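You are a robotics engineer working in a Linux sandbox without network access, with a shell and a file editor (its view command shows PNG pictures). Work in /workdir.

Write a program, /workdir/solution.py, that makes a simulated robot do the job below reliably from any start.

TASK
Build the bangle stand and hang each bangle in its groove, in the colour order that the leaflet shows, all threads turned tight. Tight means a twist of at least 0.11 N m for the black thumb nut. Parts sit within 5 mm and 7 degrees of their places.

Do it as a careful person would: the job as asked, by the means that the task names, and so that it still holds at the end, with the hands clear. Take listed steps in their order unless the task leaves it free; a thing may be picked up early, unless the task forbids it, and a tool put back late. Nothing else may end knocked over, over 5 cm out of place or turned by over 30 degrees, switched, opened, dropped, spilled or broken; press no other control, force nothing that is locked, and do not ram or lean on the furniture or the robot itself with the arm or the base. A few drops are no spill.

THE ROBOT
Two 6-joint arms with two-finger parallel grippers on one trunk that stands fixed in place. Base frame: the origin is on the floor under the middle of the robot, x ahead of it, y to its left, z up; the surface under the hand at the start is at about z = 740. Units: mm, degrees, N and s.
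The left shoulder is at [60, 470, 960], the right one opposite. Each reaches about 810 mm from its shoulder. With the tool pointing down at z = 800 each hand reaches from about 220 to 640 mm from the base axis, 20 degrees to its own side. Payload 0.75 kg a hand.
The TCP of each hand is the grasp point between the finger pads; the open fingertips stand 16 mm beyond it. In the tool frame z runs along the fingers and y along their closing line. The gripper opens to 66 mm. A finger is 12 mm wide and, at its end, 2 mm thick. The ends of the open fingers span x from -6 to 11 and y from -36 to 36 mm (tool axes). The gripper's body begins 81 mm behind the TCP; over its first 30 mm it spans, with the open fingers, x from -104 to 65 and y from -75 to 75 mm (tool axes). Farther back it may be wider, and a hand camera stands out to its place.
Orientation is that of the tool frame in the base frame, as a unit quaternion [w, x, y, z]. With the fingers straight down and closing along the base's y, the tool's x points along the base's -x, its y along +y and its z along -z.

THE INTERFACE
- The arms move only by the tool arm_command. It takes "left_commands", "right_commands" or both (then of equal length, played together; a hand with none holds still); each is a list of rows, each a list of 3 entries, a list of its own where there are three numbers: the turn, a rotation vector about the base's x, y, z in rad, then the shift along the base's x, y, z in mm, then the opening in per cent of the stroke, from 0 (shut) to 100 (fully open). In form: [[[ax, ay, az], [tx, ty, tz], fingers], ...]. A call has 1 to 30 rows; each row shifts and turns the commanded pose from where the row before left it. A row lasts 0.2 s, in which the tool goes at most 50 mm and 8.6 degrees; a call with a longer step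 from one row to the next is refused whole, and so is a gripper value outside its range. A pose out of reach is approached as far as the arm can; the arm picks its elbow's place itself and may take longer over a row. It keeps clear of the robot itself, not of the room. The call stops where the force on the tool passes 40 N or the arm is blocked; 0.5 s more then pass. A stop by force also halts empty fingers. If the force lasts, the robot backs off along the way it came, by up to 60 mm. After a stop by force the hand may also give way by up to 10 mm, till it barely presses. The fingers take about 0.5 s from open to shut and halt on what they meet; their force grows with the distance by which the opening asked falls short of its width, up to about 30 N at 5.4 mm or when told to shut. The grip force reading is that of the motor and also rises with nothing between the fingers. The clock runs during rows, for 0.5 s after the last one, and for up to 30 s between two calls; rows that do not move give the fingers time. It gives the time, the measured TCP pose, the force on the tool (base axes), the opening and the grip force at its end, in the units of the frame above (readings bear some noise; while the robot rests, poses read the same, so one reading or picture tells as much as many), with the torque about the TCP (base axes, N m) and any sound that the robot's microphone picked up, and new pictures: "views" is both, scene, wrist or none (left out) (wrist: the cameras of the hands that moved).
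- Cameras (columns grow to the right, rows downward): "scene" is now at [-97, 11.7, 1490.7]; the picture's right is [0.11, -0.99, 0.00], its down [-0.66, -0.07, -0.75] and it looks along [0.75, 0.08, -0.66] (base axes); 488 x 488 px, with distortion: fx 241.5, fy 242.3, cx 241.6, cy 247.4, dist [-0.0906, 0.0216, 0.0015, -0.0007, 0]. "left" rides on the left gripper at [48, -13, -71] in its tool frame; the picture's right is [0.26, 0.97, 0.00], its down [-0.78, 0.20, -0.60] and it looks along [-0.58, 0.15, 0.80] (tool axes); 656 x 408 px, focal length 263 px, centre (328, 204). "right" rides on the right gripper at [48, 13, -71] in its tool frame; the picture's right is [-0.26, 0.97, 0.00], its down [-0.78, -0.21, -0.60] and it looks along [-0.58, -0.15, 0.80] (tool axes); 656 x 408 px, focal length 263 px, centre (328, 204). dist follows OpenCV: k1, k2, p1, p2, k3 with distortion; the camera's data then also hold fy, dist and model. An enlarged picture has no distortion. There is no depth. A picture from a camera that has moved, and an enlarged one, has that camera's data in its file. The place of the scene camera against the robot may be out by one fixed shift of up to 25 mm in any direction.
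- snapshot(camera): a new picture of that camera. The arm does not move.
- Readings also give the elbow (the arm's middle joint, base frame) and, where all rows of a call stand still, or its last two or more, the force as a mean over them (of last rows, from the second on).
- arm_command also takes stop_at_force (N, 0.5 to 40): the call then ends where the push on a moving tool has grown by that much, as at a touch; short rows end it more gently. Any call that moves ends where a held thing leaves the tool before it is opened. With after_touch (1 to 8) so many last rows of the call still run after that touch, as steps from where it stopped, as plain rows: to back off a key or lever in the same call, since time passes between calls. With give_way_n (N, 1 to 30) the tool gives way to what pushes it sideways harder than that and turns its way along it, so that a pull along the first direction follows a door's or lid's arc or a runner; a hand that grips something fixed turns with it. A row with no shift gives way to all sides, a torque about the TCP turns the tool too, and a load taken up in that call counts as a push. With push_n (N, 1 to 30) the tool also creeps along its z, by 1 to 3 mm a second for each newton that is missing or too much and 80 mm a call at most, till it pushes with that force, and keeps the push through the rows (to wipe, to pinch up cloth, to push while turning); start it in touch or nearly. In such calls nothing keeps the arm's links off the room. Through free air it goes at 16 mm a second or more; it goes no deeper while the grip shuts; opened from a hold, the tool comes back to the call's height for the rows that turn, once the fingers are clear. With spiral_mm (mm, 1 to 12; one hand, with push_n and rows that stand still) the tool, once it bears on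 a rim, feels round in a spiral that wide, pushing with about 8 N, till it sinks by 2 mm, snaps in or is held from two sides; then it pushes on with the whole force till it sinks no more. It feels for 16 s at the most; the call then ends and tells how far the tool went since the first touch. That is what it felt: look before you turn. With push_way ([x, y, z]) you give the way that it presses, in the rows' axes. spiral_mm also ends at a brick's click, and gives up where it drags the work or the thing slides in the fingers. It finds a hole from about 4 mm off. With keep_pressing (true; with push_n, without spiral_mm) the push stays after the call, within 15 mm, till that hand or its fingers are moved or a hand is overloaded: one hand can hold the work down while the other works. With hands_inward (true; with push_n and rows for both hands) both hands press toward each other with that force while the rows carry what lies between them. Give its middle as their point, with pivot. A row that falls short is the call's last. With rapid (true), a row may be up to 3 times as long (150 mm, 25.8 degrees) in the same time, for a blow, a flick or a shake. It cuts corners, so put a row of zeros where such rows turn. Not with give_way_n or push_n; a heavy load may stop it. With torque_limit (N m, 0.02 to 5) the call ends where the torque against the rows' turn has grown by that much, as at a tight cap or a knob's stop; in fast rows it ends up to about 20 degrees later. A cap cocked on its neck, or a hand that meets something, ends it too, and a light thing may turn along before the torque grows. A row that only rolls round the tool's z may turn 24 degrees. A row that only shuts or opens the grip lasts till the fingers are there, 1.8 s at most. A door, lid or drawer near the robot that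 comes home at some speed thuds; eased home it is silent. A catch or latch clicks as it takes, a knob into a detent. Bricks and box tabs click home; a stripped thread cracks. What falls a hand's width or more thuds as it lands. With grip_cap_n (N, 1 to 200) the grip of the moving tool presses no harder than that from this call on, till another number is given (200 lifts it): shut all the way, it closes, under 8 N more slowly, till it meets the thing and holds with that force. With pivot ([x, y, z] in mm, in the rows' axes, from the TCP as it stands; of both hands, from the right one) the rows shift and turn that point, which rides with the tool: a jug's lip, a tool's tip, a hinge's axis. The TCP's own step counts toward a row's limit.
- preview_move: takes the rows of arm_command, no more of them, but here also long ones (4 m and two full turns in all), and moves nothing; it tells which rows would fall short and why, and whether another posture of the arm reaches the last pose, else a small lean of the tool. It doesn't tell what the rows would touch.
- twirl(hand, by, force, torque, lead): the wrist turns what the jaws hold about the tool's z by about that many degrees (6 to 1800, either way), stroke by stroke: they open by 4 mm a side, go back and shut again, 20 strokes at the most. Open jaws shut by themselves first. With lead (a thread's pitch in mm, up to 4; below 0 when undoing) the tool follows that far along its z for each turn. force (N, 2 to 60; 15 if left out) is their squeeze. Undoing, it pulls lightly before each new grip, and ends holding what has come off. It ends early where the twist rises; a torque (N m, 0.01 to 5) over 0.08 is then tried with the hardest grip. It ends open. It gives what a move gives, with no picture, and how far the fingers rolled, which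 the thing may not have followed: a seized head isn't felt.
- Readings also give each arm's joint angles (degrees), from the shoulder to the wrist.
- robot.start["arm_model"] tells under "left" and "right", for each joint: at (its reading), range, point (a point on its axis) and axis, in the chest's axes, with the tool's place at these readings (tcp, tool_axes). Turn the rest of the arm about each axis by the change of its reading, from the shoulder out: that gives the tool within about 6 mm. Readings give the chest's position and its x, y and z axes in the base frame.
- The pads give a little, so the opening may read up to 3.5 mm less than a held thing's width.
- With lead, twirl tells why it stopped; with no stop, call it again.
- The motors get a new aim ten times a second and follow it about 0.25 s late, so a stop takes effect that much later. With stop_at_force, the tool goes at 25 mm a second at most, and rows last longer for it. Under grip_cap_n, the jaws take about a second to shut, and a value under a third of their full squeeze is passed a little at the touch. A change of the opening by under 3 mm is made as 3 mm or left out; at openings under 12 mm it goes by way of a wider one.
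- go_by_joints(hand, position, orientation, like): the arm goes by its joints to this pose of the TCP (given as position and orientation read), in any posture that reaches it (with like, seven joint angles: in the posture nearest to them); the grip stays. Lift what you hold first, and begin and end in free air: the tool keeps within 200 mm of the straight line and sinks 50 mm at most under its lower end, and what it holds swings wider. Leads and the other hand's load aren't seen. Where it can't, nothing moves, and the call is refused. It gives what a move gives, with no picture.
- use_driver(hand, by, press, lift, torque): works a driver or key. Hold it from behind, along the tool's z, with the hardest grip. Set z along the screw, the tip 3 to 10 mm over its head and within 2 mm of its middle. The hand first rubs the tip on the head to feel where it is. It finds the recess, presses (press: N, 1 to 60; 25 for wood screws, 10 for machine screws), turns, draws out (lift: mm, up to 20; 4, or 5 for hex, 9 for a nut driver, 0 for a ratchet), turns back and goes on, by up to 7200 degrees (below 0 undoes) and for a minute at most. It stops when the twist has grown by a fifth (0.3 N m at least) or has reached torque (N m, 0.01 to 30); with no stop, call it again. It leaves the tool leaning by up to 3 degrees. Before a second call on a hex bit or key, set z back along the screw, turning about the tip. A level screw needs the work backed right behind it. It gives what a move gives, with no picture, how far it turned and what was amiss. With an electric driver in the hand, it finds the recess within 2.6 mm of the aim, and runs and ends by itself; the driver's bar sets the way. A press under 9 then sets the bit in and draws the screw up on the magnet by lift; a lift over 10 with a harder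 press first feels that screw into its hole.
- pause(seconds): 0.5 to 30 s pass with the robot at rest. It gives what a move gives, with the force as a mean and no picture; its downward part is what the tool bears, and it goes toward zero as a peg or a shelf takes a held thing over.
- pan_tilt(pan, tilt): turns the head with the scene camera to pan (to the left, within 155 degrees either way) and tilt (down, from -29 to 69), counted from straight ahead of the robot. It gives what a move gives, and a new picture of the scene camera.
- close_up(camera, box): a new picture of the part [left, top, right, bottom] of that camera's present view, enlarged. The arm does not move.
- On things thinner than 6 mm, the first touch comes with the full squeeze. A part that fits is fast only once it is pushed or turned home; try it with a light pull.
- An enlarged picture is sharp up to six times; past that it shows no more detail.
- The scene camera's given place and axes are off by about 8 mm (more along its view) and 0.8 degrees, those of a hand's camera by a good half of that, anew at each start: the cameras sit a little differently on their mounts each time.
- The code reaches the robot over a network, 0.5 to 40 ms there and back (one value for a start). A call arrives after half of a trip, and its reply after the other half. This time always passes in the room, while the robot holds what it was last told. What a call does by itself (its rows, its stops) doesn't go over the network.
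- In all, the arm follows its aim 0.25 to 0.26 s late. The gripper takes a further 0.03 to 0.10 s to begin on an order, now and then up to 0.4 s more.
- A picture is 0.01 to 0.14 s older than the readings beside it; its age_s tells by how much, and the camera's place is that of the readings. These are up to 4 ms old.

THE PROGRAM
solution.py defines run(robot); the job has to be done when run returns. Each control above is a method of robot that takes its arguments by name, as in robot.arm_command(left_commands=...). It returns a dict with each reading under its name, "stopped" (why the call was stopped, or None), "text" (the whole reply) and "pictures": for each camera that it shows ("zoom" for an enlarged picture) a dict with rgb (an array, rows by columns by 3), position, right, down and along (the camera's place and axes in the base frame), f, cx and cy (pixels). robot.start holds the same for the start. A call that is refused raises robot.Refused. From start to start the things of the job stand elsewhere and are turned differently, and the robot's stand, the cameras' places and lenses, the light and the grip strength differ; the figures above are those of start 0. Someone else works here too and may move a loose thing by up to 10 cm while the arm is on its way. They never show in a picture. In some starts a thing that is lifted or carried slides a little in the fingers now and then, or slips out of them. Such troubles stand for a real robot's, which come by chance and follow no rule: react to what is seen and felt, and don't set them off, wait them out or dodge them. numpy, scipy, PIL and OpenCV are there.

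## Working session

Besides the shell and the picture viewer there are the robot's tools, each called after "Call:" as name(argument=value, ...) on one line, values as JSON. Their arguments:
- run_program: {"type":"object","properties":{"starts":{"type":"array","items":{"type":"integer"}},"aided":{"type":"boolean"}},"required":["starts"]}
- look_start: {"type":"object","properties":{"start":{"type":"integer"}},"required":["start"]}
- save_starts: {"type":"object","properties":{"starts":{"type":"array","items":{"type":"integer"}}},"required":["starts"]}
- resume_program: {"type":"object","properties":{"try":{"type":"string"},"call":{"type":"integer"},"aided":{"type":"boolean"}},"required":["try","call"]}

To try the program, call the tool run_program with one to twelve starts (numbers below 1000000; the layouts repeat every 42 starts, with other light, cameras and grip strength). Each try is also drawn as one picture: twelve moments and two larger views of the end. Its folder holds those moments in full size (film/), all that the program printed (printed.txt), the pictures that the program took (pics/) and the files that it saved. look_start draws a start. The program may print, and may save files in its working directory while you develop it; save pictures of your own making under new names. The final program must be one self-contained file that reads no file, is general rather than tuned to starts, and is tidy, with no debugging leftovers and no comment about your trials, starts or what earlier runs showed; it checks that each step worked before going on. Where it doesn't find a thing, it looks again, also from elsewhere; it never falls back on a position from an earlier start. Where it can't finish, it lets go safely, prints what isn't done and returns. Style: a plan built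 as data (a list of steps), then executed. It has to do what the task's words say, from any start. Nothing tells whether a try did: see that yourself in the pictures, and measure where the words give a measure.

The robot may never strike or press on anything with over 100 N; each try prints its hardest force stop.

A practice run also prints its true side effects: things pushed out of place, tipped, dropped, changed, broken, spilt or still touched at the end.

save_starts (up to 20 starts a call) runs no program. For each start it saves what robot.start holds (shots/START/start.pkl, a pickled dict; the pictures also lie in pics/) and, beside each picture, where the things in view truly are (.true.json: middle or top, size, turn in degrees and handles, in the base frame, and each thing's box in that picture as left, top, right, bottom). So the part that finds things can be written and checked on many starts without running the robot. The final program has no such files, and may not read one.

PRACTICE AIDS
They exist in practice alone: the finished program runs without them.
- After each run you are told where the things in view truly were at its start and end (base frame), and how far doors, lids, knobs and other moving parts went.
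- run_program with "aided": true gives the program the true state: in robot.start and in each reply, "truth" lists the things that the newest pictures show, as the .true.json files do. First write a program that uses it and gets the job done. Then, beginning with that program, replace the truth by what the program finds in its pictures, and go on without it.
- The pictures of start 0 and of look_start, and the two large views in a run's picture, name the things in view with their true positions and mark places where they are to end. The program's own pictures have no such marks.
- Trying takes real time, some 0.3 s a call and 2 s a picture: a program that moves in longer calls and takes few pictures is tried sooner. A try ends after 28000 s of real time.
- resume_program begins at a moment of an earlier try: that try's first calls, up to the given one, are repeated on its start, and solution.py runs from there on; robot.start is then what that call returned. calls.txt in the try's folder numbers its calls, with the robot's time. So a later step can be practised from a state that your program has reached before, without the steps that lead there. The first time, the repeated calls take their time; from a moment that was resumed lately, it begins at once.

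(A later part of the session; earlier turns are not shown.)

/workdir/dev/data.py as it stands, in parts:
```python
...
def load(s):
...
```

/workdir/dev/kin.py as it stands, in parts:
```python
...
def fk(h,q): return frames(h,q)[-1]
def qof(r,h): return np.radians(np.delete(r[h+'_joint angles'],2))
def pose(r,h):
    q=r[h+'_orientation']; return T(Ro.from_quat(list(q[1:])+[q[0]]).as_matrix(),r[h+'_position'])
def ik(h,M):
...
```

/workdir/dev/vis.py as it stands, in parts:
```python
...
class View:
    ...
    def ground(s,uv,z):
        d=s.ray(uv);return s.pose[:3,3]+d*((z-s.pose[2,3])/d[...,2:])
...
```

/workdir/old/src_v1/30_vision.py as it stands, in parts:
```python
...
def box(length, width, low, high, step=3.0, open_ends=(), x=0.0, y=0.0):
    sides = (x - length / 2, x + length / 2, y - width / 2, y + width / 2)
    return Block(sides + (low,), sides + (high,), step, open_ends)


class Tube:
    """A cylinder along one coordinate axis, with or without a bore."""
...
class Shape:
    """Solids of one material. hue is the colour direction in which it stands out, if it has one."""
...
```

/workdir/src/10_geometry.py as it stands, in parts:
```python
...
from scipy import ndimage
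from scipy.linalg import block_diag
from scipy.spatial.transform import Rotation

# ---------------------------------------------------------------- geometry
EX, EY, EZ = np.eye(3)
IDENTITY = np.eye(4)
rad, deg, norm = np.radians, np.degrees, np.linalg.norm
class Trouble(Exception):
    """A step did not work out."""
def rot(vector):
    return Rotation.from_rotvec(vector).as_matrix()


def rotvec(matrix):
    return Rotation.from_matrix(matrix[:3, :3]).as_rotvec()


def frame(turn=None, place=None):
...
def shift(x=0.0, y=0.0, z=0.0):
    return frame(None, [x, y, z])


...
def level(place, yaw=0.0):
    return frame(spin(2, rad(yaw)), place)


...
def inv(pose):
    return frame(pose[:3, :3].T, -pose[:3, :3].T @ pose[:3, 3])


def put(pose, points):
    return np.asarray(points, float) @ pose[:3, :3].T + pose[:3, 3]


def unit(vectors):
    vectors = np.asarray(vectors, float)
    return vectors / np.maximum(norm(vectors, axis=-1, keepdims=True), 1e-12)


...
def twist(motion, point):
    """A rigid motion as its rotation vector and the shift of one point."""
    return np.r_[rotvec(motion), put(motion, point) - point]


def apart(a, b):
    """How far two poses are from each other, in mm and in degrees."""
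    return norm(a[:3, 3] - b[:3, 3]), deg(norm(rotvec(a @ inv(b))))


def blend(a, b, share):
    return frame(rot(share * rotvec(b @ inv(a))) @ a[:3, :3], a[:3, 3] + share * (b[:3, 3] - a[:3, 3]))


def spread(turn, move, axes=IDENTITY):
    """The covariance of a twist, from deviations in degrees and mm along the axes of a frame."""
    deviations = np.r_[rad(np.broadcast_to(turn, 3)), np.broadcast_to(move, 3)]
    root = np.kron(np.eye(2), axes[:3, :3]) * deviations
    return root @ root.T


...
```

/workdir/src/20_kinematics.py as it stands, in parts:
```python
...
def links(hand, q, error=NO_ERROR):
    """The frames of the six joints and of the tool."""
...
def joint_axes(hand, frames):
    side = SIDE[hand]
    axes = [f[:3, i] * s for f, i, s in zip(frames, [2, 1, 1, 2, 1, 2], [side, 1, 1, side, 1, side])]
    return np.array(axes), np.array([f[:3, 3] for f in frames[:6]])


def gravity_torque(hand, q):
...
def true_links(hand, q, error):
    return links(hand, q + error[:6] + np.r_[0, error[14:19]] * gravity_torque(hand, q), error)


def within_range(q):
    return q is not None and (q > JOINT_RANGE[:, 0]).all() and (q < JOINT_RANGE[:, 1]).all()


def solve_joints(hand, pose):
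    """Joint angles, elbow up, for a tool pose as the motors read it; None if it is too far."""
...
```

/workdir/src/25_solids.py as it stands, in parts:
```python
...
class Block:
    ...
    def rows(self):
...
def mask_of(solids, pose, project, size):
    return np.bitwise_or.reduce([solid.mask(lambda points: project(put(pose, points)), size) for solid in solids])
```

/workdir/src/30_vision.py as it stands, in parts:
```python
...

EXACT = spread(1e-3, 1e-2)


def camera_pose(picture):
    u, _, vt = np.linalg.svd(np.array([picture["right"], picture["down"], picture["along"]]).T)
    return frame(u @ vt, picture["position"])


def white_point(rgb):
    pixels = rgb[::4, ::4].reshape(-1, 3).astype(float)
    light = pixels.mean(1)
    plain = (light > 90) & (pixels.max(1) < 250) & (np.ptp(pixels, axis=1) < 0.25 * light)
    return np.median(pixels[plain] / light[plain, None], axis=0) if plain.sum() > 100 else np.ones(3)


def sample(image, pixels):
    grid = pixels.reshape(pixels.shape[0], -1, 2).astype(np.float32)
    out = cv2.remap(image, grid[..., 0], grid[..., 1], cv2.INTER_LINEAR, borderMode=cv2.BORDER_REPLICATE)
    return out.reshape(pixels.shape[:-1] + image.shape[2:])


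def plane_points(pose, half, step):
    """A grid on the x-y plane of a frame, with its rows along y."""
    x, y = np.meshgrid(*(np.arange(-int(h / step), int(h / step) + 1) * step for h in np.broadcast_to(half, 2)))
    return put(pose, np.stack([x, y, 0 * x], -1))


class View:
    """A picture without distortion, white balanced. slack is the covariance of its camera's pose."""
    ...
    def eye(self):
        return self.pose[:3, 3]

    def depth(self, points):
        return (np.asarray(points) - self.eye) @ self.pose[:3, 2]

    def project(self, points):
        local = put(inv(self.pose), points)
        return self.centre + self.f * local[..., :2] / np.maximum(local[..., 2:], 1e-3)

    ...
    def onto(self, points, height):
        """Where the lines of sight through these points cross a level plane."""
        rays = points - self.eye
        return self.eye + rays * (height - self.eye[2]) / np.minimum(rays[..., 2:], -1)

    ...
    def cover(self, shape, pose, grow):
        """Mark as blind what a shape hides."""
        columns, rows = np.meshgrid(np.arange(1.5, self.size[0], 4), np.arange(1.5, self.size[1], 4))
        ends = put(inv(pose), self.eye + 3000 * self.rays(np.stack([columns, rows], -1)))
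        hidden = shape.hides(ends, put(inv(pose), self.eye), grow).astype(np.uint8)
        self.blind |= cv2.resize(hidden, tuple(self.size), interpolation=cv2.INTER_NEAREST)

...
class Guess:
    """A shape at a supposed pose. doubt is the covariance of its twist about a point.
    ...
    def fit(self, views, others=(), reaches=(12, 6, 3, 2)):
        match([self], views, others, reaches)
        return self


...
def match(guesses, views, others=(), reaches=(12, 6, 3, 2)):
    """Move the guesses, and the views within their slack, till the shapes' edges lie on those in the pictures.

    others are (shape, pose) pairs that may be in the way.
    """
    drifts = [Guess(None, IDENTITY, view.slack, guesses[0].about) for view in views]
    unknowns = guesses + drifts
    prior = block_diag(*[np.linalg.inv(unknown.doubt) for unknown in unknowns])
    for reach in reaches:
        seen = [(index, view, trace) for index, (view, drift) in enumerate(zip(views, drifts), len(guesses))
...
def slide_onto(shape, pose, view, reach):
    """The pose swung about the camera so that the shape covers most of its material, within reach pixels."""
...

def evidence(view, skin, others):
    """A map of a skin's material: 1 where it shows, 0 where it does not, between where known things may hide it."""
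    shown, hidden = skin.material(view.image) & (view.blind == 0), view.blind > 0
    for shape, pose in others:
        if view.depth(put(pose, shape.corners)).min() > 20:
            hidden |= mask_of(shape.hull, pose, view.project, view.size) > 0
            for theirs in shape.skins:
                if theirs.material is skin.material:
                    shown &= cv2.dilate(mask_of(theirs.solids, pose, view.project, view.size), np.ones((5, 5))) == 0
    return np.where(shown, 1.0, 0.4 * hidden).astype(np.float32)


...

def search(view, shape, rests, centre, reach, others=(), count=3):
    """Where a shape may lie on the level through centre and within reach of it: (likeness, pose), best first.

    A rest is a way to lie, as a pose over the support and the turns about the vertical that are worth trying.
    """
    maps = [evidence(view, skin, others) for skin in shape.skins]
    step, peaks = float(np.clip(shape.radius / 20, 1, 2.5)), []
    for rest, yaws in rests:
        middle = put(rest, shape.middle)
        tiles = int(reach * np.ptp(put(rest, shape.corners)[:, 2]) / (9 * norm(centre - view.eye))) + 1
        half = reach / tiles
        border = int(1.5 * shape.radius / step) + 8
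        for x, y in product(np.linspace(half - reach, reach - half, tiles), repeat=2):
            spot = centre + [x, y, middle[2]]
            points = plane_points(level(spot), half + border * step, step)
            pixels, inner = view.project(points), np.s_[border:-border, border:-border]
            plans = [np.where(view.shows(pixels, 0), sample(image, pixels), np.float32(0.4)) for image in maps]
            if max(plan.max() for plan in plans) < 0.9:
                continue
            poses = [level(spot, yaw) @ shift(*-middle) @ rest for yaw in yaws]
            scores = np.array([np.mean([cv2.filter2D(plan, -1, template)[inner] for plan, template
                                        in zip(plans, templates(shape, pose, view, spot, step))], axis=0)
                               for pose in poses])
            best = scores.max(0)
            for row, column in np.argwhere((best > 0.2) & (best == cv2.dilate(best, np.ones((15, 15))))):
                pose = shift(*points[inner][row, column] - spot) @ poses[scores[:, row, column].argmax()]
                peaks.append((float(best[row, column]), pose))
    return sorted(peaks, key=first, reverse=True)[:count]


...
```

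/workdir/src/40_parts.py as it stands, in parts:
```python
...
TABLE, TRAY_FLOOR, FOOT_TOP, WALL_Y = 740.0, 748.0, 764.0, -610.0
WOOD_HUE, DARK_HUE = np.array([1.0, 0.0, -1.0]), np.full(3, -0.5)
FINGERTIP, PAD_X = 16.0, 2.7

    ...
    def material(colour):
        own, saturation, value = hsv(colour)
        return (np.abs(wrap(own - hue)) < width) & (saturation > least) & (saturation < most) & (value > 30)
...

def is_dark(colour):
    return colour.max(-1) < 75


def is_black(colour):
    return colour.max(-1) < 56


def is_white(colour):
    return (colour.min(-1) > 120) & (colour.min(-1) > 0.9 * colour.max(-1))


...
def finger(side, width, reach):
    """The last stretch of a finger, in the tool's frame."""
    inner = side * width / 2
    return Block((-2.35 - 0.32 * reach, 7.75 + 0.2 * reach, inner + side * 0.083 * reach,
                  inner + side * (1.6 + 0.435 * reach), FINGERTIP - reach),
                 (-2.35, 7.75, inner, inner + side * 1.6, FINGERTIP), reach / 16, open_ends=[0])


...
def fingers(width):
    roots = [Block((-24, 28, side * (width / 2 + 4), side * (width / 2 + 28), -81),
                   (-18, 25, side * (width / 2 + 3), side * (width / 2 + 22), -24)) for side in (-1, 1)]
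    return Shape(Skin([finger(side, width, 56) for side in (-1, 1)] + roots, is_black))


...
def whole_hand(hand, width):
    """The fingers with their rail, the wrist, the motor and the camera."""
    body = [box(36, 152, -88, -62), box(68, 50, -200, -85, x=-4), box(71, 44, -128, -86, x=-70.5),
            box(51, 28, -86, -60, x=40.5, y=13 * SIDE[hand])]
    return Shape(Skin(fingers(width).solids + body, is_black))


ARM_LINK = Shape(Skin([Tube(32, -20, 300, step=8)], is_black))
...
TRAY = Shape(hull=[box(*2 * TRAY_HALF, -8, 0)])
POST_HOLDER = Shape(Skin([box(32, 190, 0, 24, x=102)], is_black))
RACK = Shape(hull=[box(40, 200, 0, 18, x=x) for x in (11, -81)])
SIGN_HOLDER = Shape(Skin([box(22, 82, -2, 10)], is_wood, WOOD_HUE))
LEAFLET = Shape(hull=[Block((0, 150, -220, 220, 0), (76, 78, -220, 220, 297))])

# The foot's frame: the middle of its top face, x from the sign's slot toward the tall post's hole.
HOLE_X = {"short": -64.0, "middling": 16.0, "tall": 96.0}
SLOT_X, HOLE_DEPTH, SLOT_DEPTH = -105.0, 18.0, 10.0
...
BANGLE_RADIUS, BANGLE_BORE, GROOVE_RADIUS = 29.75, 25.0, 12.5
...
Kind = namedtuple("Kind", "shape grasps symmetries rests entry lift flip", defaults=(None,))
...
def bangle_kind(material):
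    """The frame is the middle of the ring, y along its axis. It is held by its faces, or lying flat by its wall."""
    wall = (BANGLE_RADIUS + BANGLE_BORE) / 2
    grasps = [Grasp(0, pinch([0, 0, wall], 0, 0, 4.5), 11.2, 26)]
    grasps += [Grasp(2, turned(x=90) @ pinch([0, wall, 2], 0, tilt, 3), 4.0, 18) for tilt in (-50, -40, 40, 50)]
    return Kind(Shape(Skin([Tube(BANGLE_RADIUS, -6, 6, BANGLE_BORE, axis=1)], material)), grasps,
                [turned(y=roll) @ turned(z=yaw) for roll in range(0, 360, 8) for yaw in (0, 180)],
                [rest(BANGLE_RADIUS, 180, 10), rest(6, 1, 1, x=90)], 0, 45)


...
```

View /tmp/m.png

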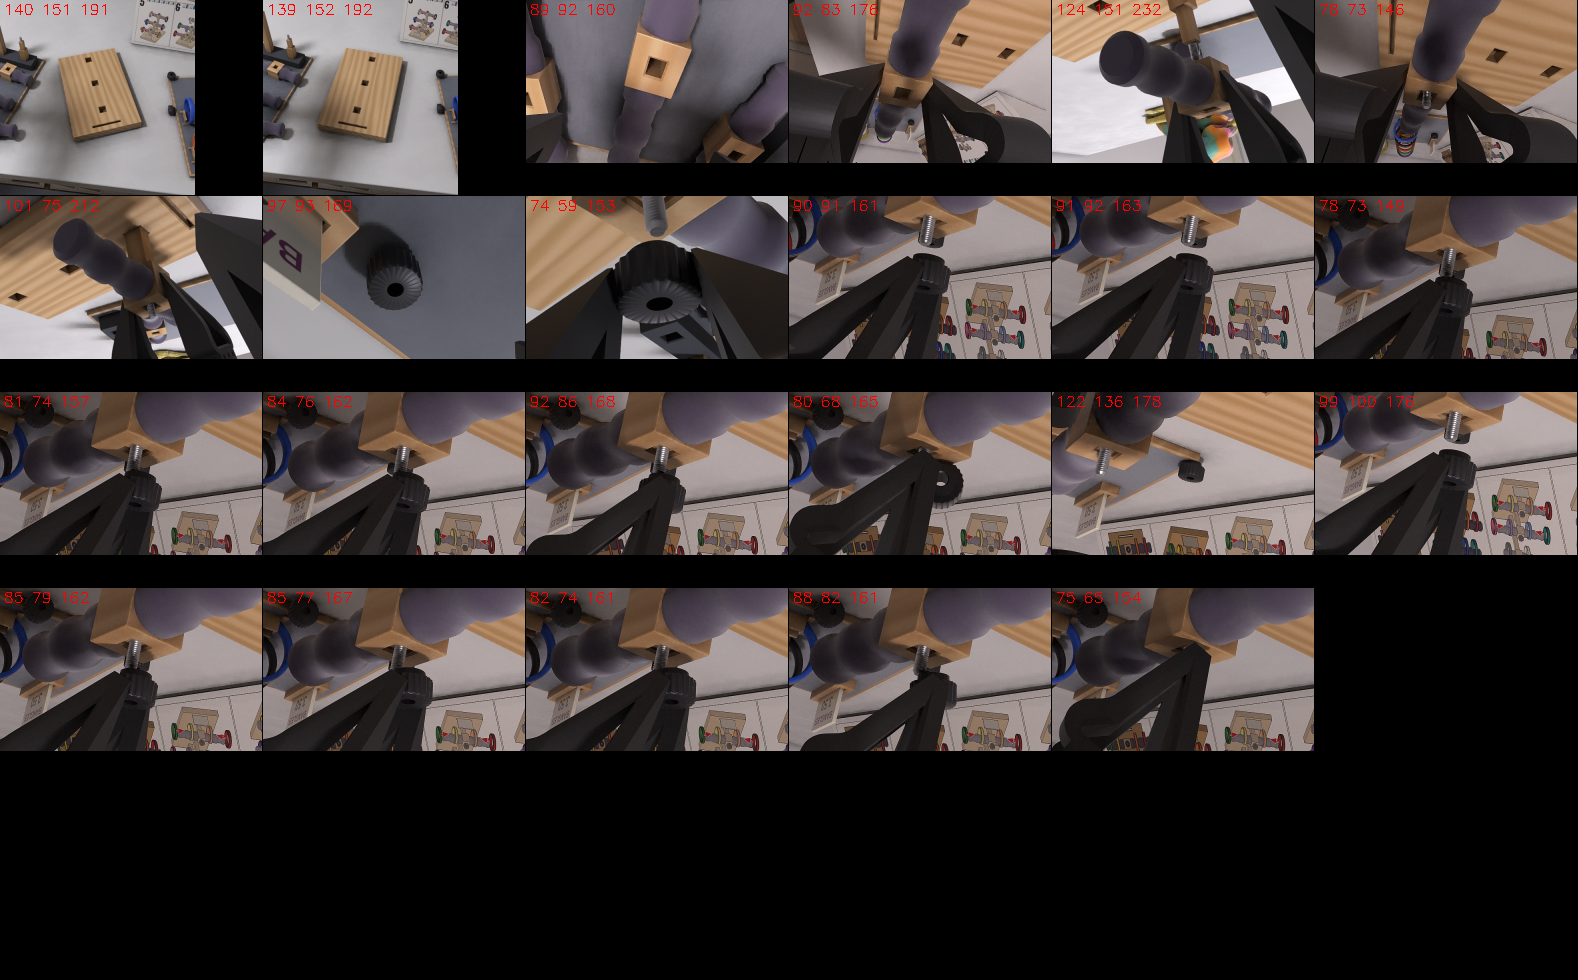

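```bash
cd /workdir; python - <<'E'
p='src/30_vision.py';s=open(p).read()
a=s.index('def evidence');b=s.index('def search')
s=s[:a]+'''def evidence(view, skin, others, distance):
    """A map of a skin's material: 1 where it shows, 0 where it does not, between where known things may hide it."""
    shown, hidden = skin.material(view.image) & (view.blind == 0), view.blind > 0
    if skin.hue is DARK_HUE:
        grey, size = view.image.mean(-1), int(min(36 * view.f / distance, 250))
        shown &= grey < 0.48 * cv2.blur(cv2.morphologyEx(grey, cv2.MORPH_CLOSE, np.ones((size, size))), (size, size))
    for shape, pose in others:
        if shape.skins and view.depth(put(pose, shape.corners)).min() > 20:
            hidden |= mask_of(shape.solids, pose, view.project, view.size) > 0
            for theirs in shape.skins:
                if theirs.material is skin.material:
                    shown &= cv2.dilate(mask_of(theirs.solids, pose, view.project, view.size), np.ones((5, 5))) == 0
    return np.where(shown, 1.0, 0.4 * hidden).astype(np.float32)


def templates(shape, pose, view, centre, step):
    """For each skin, its picture on the level plane through centre, less a band around the whole shape."""
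    half = int(np.abs(view.onto(put(pose, shape.corners), centre[2]) - centre).max().clip(0, 300) / step) + 7
    masks = [mask_of(skin.solids, pose, lambda points: (view.onto(points, centre[2]) - centre)[:, :2] / step + half,
                     [2 * half + 1] * 2) for skin in shape.skins]
    whole = np.bitwise_or.reduce(masks)
    band = cv2.dilate(whole, cv2.getStructuringElement(cv2.MORPH_ELLIPSE, (9, 9))) - whole
    insides = [mask * (np.sum(masks, axis=0) == 1) for mask in masks]
    areas = np.array([max(inside.sum(), 1) for inside in insides], float)
    return [(np.sqrt(area) / np.sqrt(areas).sum() * (inside / area - band / max(band.sum(), 1))).astype(np.float32)
            for inside, area in zip(insides, areas)]


def likeness(view, shape, poses, others=()):
    """For each pose, how much more of the shape's materials shows inside its outline than around it."""
    maps, scores = [evidence(view, skin, others, view.depth(poses[0][:3, 3])) for skin in shape.skins], []
    for pose in poses:
        centre = put(pose, shape.middle)
        patterns = templates(shape, pose, view, centre, 1.0)
        pixels = view.project(plane_points(level(centre), len(patterns[0]) // 2, 1.0))
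        scores.append(sum((sample(image, pixels) * pattern).sum() for image, pattern in zip(maps, patterns)))
    return np.array(scores)


'''+s[b:]
s=s.replace("maps = [evidence(view, skin, others) for skin in shape.skins]","maps = [evidence(view, skin, others, norm(centre - view.eye)) for skin in shape.skins]")
s=s.replace("""np.array([np.mean([cv2.filter2D(plan, -1, template)[inner] for plan, template
                                        in zip(plans, templates(shape, pose, view, spot, step))], axis=0)
                               for pose in poses])""","""np.array([sum(cv2.filter2D(plan, -1, pattern)[inner] for plan, pattern
                                   in zip(plans, templates(shape, pose, view, spot, step))) for pose in poses])""")
s=s.replace("EXACT = spread(1e-3, 1e-2)\n","EXACT = spread(1e-3, 1e-2)\nWOOD_HUE, DARK_HUE = np.array([1.0, 0.0, -1.0]), np.full(3, -0.5)\n")
open(p,'w').write(s)
p='src/40_parts.py';s=open(p).read()
s=s.replace("WOOD_HUE, DARK_HUE = np.array([1.0, 0.0, -1.0]), np.full(3, -0.5)\n","")
s=s.replace('''def is_dark(colour):
    return colour.max(-1) < 75


def is_black(colour):
    return colour.max(-1) < 56
''','''def is_black(colour):
    return colour.max(-1) < 80
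''')
s=s.replace("(colour.min(-1) > 120) & (colour.min(-1) > 0.9 * colour.max(-1))","(colour.min(-1) > 100) & (colour.min(-1) > 0.9 * colour.max(-1))")
s=s.replace("return Kind(Shape(Skin([Tube(BANGLE_RADIUS, -6, 6, BANGLE_BORE, axis=1)], material)), grasps,","ring = Tube(BANGLE_RADIUS, -6, 6, BANGLE_BORE, axis=1)\n    return Kind(Shape(Skin([ring], material, DARK_HUE if material is is_black else None)), grasps,")
s=s.replace('''POST_HOLDER = Shape(Skin([box(32, 190, 0, 24, x=102)], is_black))
RACK = Shape(hull=[box(40, 200, 0, 18, x=x) for x in (11, -81)])
SIGN_HOLDER = Shape(Skin([box(22, 82, -2, 10)], is_wood, WOOD_HUE))
''','''POST_HOLDER = Shape(Skin([box(32, 190, 0, 24, x=102)], is_black))
POST_SLOTS = [shift(102, y, 2) for y in (-68, 0, 68)]
RACK = Shape(hull=[box(40, 200, 0, 16, x=x) for x in (11, -81)])
RACK_SLOTS = [shift(x, y, 29) for x in (11, -81) for y in range(-84, 85, 42)]
SIGN_HOLDER = Shape(Skin([box(22, 82, 0, 12, x=102, y=-62)], is_wood, WOOD_HUE))
SIGN_SLOTS = [shift(102, -62, 2)]
''')
open(p,'w').write(s)
p='src/10_geometry.py';s=open(p).read()
s=s.replace("from scipy.linalg import block_diag\n","from scipy.linalg import block_diag\nfrom scipy.optimize import linear_sum_assignment\n")
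open(p,'w').write(s)
E
cat > src/50_robot.py <<'E'


# --------------------------------------------------------- arms and cameras

STICK = rad([0.27, 0.62, 0.3, 0.15, 0.12, 0.3])      # the lag that it takes to move each joint
SAG = rad([0, -0.18, -0.07, -0.8, -1.2, 0])          # the lag that each N m of gravity adds
STIFFNESS = np.array([43, 280, 230, 50, 42, 10.4])   # N m per rad
FULL_OPENING, FULL_GRIP = 66.0, 200.0


def limited(info, noise):
    """The information that is left of a measurement once noise of this covariance is added."""
    return info @ np.linalg.inv(np.eye(len(info)) + noise @ info)


def window(camera, pose, points, margin):
    """The box of a camera's plain picture that holds these points, in the picture's own proportions."""
    local = put(inv(pose), points)
    flat = local[:, :2] / np.maximum(local[:, 2:], 1)
    k1, k2 = camera.get("dist", (0, 0))[:2]
    r2 = np.minimum((flat ** 2).sum(1, keepdims=True), 2)
    pixels = camera["f"] * flat * (1 + k1 * r2 + k2 * r2 ** 2) + [camera["cx"], camera["cy"]]
    size = np.array(camera["rgb"].shape[1::-1], float)
    low, high = np.clip(pixels.min(0), 0, size), np.clip(pixels.max(0), 0, size)
    pad = 2 * margin * camera["f"] / max(np.median(local[:, 2]), 30)
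    half = size / 2 * np.clip(((high - low + pad) / size).max(), 1 / 6, 1)
    middle = np.clip((low + high) / 2, half, size - half)
    return [float(v) for v in np.clip(np.r_[middle - half, middle + half], 0, np.tile(size, 2))]


class Head:
    """The scene camera. It stays still and fixes the frame in which all places are told."""

    def __init__(self, robot):
        self.robot, self.camera = robot, robot.start["pictures"]["scene"]
        self.pose, self.white = camera_pose(self.camera), white_point(self.camera["rgb"])

    def look(self, points, margin=25.0):
        reply = self.robot.close_up(camera="scene", box=window(self.camera, self.pose, points, margin))
        return View(reply["pictures"]["zoom"], self.pose, self.white)


class Arm:
    """One arm with its camera. Poses are true ones: the readings, corrected by what the camera has shown.

    Motions are queued by line, follow and jaws, and run by go.
    """

    def __init__(self, robot, hand):
        self.robot, self.hand = robot, hand
        self.error, self.error_cov, self.sights = NO_ERROR.copy(), np.diag(ERROR_SD ** 2), []
        self.camera = robot.start["pictures"][hand]
        self.white = white_point(self.camera["rgb"])
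        self.opening, self.squeeze, self.lean, self.rows = FULL_OPENING, FULL_GRIP, np.zeros(6), []
        self.load, self.held = None, None
        self.read(robot.start)
        self.mount = frame((inv(self.reading) @ camera_pose(self.camera))[:3, :3], [47.8, 12.8 * SIDE[hand], -70.7])
        self.camera_offset = camera_pose(self.camera)[:3, 3] - (self.reading @ self.mount)[:3, 3]
        self.command = self.sent = self.aim(self.q, 0)

    def read(self, reply):
        w, x, y, z = reply[self.hand + "_orientation"]
        self.q = self.end = rad(np.delete(reply[self.hand + "_joint angles"], 2))
        told = frame(Rotation.from_quat([x, y, z, w]).as_matrix(), reply[self.hand + "_position"])
        self.reading = frame(blend(told, links(self.hand, self.q)[-1], 0.5)[:3, :3], told[:3, 3])
        self.width, self.moment = reply[self.hand + "_width"], np.array(reply[self.hand + "_moment"])

    def corrected(self, q, reading, error=None):
        return self.links_at(q, error)[-1] @ inv(links(self.hand, q)[-1]) @ reading

    def links_at(self, q, error=None):
        return true_links(self.hand, q, self.error if error is None else error)

    @property
    def pose(self):
        return self.corrected(self.q, self.reading)

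    @property
    def shoulder(self):
        return SHOULDER[self.hand] + self.error[6:9]

    def true_mount(self, error=None):
        error = self.error if error is None else error
        return self.mount @ frame(rot(error[19:22]), error[22:25])

    def shape(self, width):
        return whole_hand(self.hand, round(width))

    def bodies(self):
        """The hand, forearm and upper arm as (shape, pose) pairs."""
        frames = self.links_at(self.q)
        return [(self.shape(self.width), self.pose), (ARM_LINK, frames[2]), (ARM_LINK, frames[1])]

    def joints_for(self, pose):
        """The readings at which the tool truly is at this pose; None if it cannot get there."""
        reading = frame(pose[:3, :3], pose[:3, 3] - self.error[6:9] - 25 * unit(pose[:3, 3] - self.shoulder))
        for _ in range(4):
            q = solve_joints(self.hand, reading)
            if q is None:
                return None
            reading = reading @ inv(self.links_at(q)[-1]) @ pose
        return solve_joints(self.hand, reading)

    def slopes(self, q, point):
        """The twist at a point for a unit turn of each joint."""
        axes, origins = joint_axes(self.hand, self.links_at(q))
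        return np.c_[axes, np.cross(axes, point - origins)].T

    # The camera

    def look(self, points=None, margin=15.0):
        if points is None:
            picture = self.robot.snapshot(camera=self.hand)["pictures"][self.hand]
        else:
            area = window(self.camera, self.pose @ self.true_mount(), points, margin)
            picture = self.robot.close_up(camera=self.hand, box=area)["pictures"]["zoom"]
        view = View(picture, self.pose @ self.true_mount(), self.white)
        view.cover(fingers(round(self.width)), self.pose, 2.0)
        return view

    def sight_fingers(self):
        """Learn how the camera sits on the hand from views of the fingertips against a light ground."""
        for opening in (30, FULL_OPENING):
            width = self.jaws(opening).go().width
            view = self.look(put(self.pose, [[3, -width / 2, 12], [3, width / 2, 12]]), 14)
            view.pose, view.blind[:] = self.true_mount(), 0
            tips = Shape(Skin([finger(side, width, 18) for side in (-1, 1)], is_black, DARK_HUE))
            guess = Guess(tips, slide_onto(tips, IDENTITY, view, 90), spread(0.5, 5), view.eye)
            if guess.fit([view], reaches=(8, 4, 2, 1)).share > 0.5:
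                self.sights.append((None, None, inv(guess.pose) @ view.pose, limited(guess.info, spread(0.15, 0.15))))
                self.calibrate()

    def camera_slopes(self, q, reading):
        """The camera's pose (in the tool's frame, if q is None) and its twist for a unit of each error."""
        if q is None:
            camera = self.true_mount()
            return camera, np.c_[np.zeros((6, 19)), np.kron(np.eye(2), camera[:3, :3])]
        camera, frames = self.corrected(q, reading) @ self.true_mount(), self.links_at(q)
        joints = self.slopes(q, camera[:3, 3]).T
        base = np.c_[np.eye(3), np.cross(np.eye(3), camera[:3, 3] - frames[0][:3, 3])]
        slides = [np.r_[0, 0, 0, way] for way in (EX, EY, EZ, frames[1][:3, 2], frames[2][:3, 2], frames[4][:3, 2])]
        sags = joints[1:] * gravity_torque(self.hand, q)[1:, None]
        return camera, np.vstack([joints, slides[:3], base[:2], slides[3:], sags,
                                  np.kron(np.eye(2), camera[:3, :3].T)]).T

    def sight(self, shape, pose, others=()):
        """Learn the arm's errors from a view of a shape whose pose is known. Returns whether it was seen."""
        noise, (_, slopes) = spread(0.06, 0.35), self.camera_slopes(self.q, self.reading)
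        prior = slopes @ self.error_cov @ slopes.T + noise
        doubt = self.camera["f"] * np.sqrt(np.trace(prior[:3, :3]) + np.trace(prior[3:, 3:]) / 200 ** 2)
        view = self.look() if doubt > 6 else self.look(put(pose, shape.corners), 20)
        start = slide_onto(shape, pose, view, min(90, 2.5 * doubt)) if doubt > 6 else pose
        guess = Guess(shape, start, 2 * prior, view.eye)
        guess.fit([view], others, (24, 12, 6, 4, 3) if doubt > 6 else (14, 7, 4, 3))
        if guess.count < 60 or guess.share < 0.45:
            return False
        motion = pose @ inv(guess.pose)
        turn = np.kron(np.eye(2), motion[:3, :3])
        self.sights.append((self.q, self.reading, motion @ view.pose, limited(turn @ guess.info @ turn.T, noise)))
        self.calibrate()
        return True

    def calibrate(self):
        for _ in range(3):
            total, push = np.diag(ERROR_SD ** -2), -self.error / ERROR_SD ** 2
            for q, reading, measured, info in self.sights:
                camera, slopes = self.camera_slopes(q, reading)
                miss = twist(measured @ inv(camera), camera[:3, 3])
                weight = info / max(1.0, np.sqrt(abs(miss @ info @ miss) / 16))
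                total, push = total + slopes.T @ weight @ slopes, push + slopes.T @ weight @ miss
            self.error = self.error + np.linalg.solve(total, push)
        self.error_cov = np.linalg.inv(total)

    # Motion

    def aim(self, q, lean):
        """The command that brings the soft joints to rest at q, each pulled the way that lean says."""
        return links(self.hand, q + SAG * gravity_torque(self.hand, q) + STICK * lean)[-1]

    def towards(self, command, rapid=False):
        """Queue the rows that take the command there."""
        start, (distance, angle) = self.command, apart(self.command, command)
        parts = int(max(distance / 49, angle / 8.5) / (3 if rapid else 1)) + 1
        for part in range(1, parts + 1):
            pose = blend(start, command, part / parts)
            self.rows.append([rotvec(pose @ inv(self.command)).tolist(), (pose - self.command)[:3, 3].tolist(),
                              100 * self.opening / FULL_OPENING])
            self.command = pose
        return self

    def follow(self, path, rapid=False):
        for q in path:
            self.lean = np.clip((q - self.end) / rad(0.12), -1, 1)
            self.end = q
            self.towards(self.aim(q, self.lean), rapid)
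        return self

    def line(self, pose, step=20.0):
        """Queue a straight line; where it leaves the arm's reach, the joints turn evenly instead."""
        here = self.links_at(self.end)[-1]
        distance, angle = apart(here, pose)
        count = int(max(distance / step, angle / min(6.5, step / 2))) + 1
        path = [self.joints_for(blend(here, pose, i / count)) for i in range(1, count + 1)]
        if not within_range(path[-1]):
            self.rows, self.command, self.end = [], self.sent, self.q
            raise Trouble(f"the {self.hand} arm cannot reach {pose[:3, 3].round()}")
        if not all(within_range(q) for q in path) or np.abs(np.diff([self.end] + path, axis=0)).max() > rad(25):
            path = np.linspace(self.end, path[-1], count + 1)[1:]
        return self.follow(path)

    def wait(self):
        return self.towards(self.command)

    def jaws(self, opening):
        self.opening = float(np.clip(opening, 0, FULL_OPENING))
        return self.wait()

    def go(self, free=True, **options):
        """Run the queue. After a move through free air, the joints' lag tells where the command really is."""
        before, rows, self.rows = self.q, self.rows, []
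        for start in range(0, len(rows), 30):
            reply = self.robot.arm_command(**{self.hand + "_commands": rows[start:start + 30]}, **options)
            self.read(reply)
            if reply["stopped"]:
                self.command = self.sent = self.reading
                raise Trouble(f"the {self.hand} arm was stopped: {reply['stopped']}")
        aimed = solve_joints(self.hand, self.command)
        if free and aimed is not None:
            lag = aimed - self.q - SAG * gravity_torque(self.hand, self.q)
            sliding = (np.abs(self.lean) == 1) & (np.abs(self.q - before) > rad(0.15))
            expected = np.where(sliding, STICK * self.lean, np.clip(lag, -STICK, STICK))
            self.command = links(self.hand, aimed - 0.6 * (lag - expected))[-1]
        self.sent, self.lean = self.command, np.zeros(6)
        return self

    def relax(self):
        """Queue the command under which the arm rests where it is."""
        return self.towards(self.aim(self.q, 0))

    def push(self, pose, force, point):
        """Go to a pose, or press toward it with this force at a point."""
        q = self.joints_for(pose)
        if q is not None:
            strain = self.slopes(q, point)[3:].T @ force / 1000 / STIFFNESS
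            self.towards(self.aim(q + strain, np.clip((q - self.q) / rad(0.12), -1, 1))).go(free=False)

    def settle(self, pose, point=None, within=0.8, turn_within=0.8, tries=6, weights=(1, 1, 1), free=True):
        """Nudge the sticking joints till a point that rides with the tool is where it is at this pose."""
        local, extra = np.zeros(3) if point is None else put(inv(pose), point), np.zeros(6)
        scale = np.r_[np.full(3, 1 / rad(turn_within)), 1.5 * np.array(weights) / within]
        for attempt in range(tries + 1):
            here = self.pose
            miss = twist(pose @ inv(here), put(here, local))
            good = norm(miss[3:] * weights) < within and deg(norm(miss[:3])) < turn_within
            if good or attempt == tries:
                return good
            change, before = fewest_joints(self.slopes(self.q, put(here, local)) * scale[:, None], miss * scale), self.q
            self.lean = np.sign(change)
            self.towards(self.aim(self.q + change + extra * (extra * change > 0), self.lean)).go(free)
            extra = (np.abs(self.q - before) < rad(0.05)) * (extra + np.clip(change, -rad(0.12), rad(0.12)))

    def grip(self, force=FULL_GRIP):
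        """Shut the jaws, and tell how wide they stay."""
        options = {} if force == self.squeeze else {"grip_cap_n": force}
        self.squeeze = force
        return self.jaws(0).go(free=False, **options).width


def fewest_joints(slopes, miss):
    """The change of the joints that makes up for a miss; each joint that moves adds some scatter of its own."""
    options = []
    for choice in range(1, 64):
        used, change = (choice >> np.arange(6)) & 1 == 1, np.zeros(6)
        part = slopes[:, used]
        change[used] = np.linalg.solve(part.T @ part + np.eye(used.sum()) / rad(3) ** 2, part.T @ miss)
        options.append((norm(slopes @ change - miss) ** 2 + norm(part * rad(0.1)) ** 2, change))
    return min(options, key=first)[1]
E
python - <<'E'
p='/workdir/src/50_robot.py';s=open(p).read()
s=s.replace("        self.camera_offset = camera_pose(self.camera)[:3, 3] - (self.reading @ self.mount)[:3, 3]\n","")
s=s.replace('''    def corrected(self, q, reading, error=None):
        return self.links_at(q, error)[-1] @ inv(links(self.hand, q)[-1]) @ reading

    def links_at(self, q, error=None):
        return true_links(self.hand, q, self.error if error is None else error)
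''','''    def corrected(self, q, reading):
        return self.links_at(q)[-1] @ inv(links(self.hand, q)[-1]) @ reading

    def links_at(self, q):
        return true_links(self.hand, q, self.error)
''')
s=s.replace('''    def true_mount(self, error=None):
        error = self.error if error is None else error
        return self.mount @ frame(rot(error[19:22]), error[22:25])
''','''    def true_mount(self):
        return self.mount @ frame(rot(self.error[19:22]), self.error[22:25])
''')
open(p,'w').write(s)
E
python - <<'E'
import pickle,numpy as np,sys
sys.path.insert(0,'/workdir/dev')
import os;os.environ['UPTO']='55'
from lib import *
L=pickle.load(open('/workdir/runs/013_start0/log.pkl','rb'))
class R: pass
last={}
for n,k,r in L[:60]:
    for h in('left','right'):
        if h+'_position' in r:
            w,x,y,z=r[h+'_orientation'];last[h]=frame(Rotation.from_quat([x,y,z,w]).as_matrix(),r[h+'_position']),r[h+'_joint angles']
    if n in('snapshot','close_up') and k['camera']!='scene':
        p=list(r['pictures'].values())[0];M=inv(last[k['camera']][0])@camera_pose(p)
        print(n,k['camera'],M[:3,3],deg(rotvec(M)),camera_pose(p)[:3,3],[kk for kk in r if kk!='pictures'][:3], p['right'])
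print(L[5][2].keys())
E
```

```text
close_up left [ 47.52 -11.91 -70.9 ] [-31.17 -23.91  72.52] [ 369.7  173.8 1081.1] ['stopped', 'text', '4.12 times; it has an f, cx and cy of its own'] [0.49 0.87 0.  ]
close_up left [ 47.36 -12.   -70.9 ] [-31.15 -23.84  72.46] [ 369.7  173.8 1081.2] ['stopped', 'text', '2.68 times; it has an f, cx and cy of its own'] [0.49 0.87 0.  ]
snapshot left [ 47.36 -12.   -70.9 ] [-31.15 -23.84  72.46] [ 369.7  173.8 1081.2] ['stopped', 'text', 'taken'] [0.49 0.87 0.  ]
snapshot left [ 48.41 -11.5  -70.91] [-31.1  -23.98  72.51] [ 509.2  236.8 1016.4] ['stopped', 'text', 'taken'] [ 0.99 -0.07 -0.09]
snapshot left [ 48.34 -11.82 -70.84] [-31.15 -23.75  72.45] [ 409.8  129.9 1011. ] ['stopped', 'text', 'taken'] [0.98 0.17 0.03]
snapshot left [ 47.8  -12.17 -70.29] [-31.25 -23.96  72.34] [330.2 230.9 937.3] ['stopped', 'text', 'taken'] [ 0.46  0.87 -0.17]
snapshot left [ 46.81 -12.73 -71.53] [-31.16 -23.85  72.49] [ 437.5  135.8 1046.6] ['stopped', 'text', 'taken'] [-0.42  0.91  0.06]
snapshot left [ 46.87 -13.29 -70.46] [-31.24 -24.    72.37] [ 268.    -2.9 1037.7] ['stopped', 'text', 'taken'] [-0.65  0.76 -0.05]
snapshot left [ 47.04 -12.23 -71.04] [-31.16 -23.99  72.4 ] [423.5 128.2 981.5] ['stopped', 'text', 'taken'] [ 0.14  0.99 -0.  ]
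close_up right [ 48.94  11.8  -70.43] [-25.72 -33.39 100.75] [ 330.5  -70.6 1079.7] ['stopped', 'text', '4.12 times; it has an f, cx and cy of its own'] [-0.66  0.75  0.  ]
close_up right [ 48.88  11.61 -70.6 ] [-25.8  -33.22 100.75] [ 330.5  -70.6 1079.7] ['stopped', 'text', '2.61 times; it has an f, cx and cy of its own'] [-0.66  0.75  0.  ]
snapshot right [ 48.88  11.61 -70.6 ] [-25.8  -33.22 100.75] [ 330.5  -70.6 1079.7] ['stopped', 'text', 'taken'] [-0.66  0.75  0.  ]
snapshot right [ 47.69  11.21 -70.29] [-25.77 -33.35 100.89] [ 262.5   39.4 1017.3] ['stopped', 'text', 'taken'] [0.35 0.94 0.04]
snapshot right [ 49.04  11.61 -70.98] [-25.78 -33.3  100.85] [354.1 -68.9 933.9] ['stopped', 'text', 'taken'] [-0.71  0.7   0.1 ]
snapshot right [ 49.5   13.28 -70.84] [-25.69 -33.37 100.84] [ 512.2 -199.6 1040.9] ['stopped', 'text', 'taken'] [-0.91 -0.41  0.07]
snapshot right [ 48.87  12.09 -70.53] [-25.49 -33.41 100.84] [357.7 -77.5 976.8] ['stopped', 'text', 'taken'] [-0.9   0.43 -0.05]
close_up left [ 46.52 -12.14 -70.18] [-31.18 -24.08  72.51] [442.9 294.5 954.8] ['stopped', 'text', '2.18 times; it has an f, cx and cy of its own'] [-0.09  0.99 -0.09]
close_up left [ 46.88 -12.69 -70.59] [-31.2  -23.94  72.51] [349.5  78.6 883.9] ['stopped', 'text', '1.21 times; it has an f, cx and cy of its own'] [-0.33  0.94 -0.02]
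close_up right [ 49.19  12.08 -70.76] [-25.75 -33.48 100.81] [348.6 -97.2 895.4] ['stopped', 'text', '1.83 times; it has an f, cx and cy of its own'] [-0.91  0.42  0.05]
dict_keys(['stopped', 'text', 't', 'left_position', 'left_orientation', 'left_contact_force', 'left_moment', 'left_width', 'left_gripper_force', 'left_joint angles', 'left_elbow', 'right_position', 'right_orientation', 'right_contact_force', 'right_moment', 'right_width', 'right_gripper_force', 'right_joint angles', 'right_elbow', "left joints allow a turn about the tool's z of", 'chest position', 'chest axes', 'head pan, tilt', 'pictures'])
```

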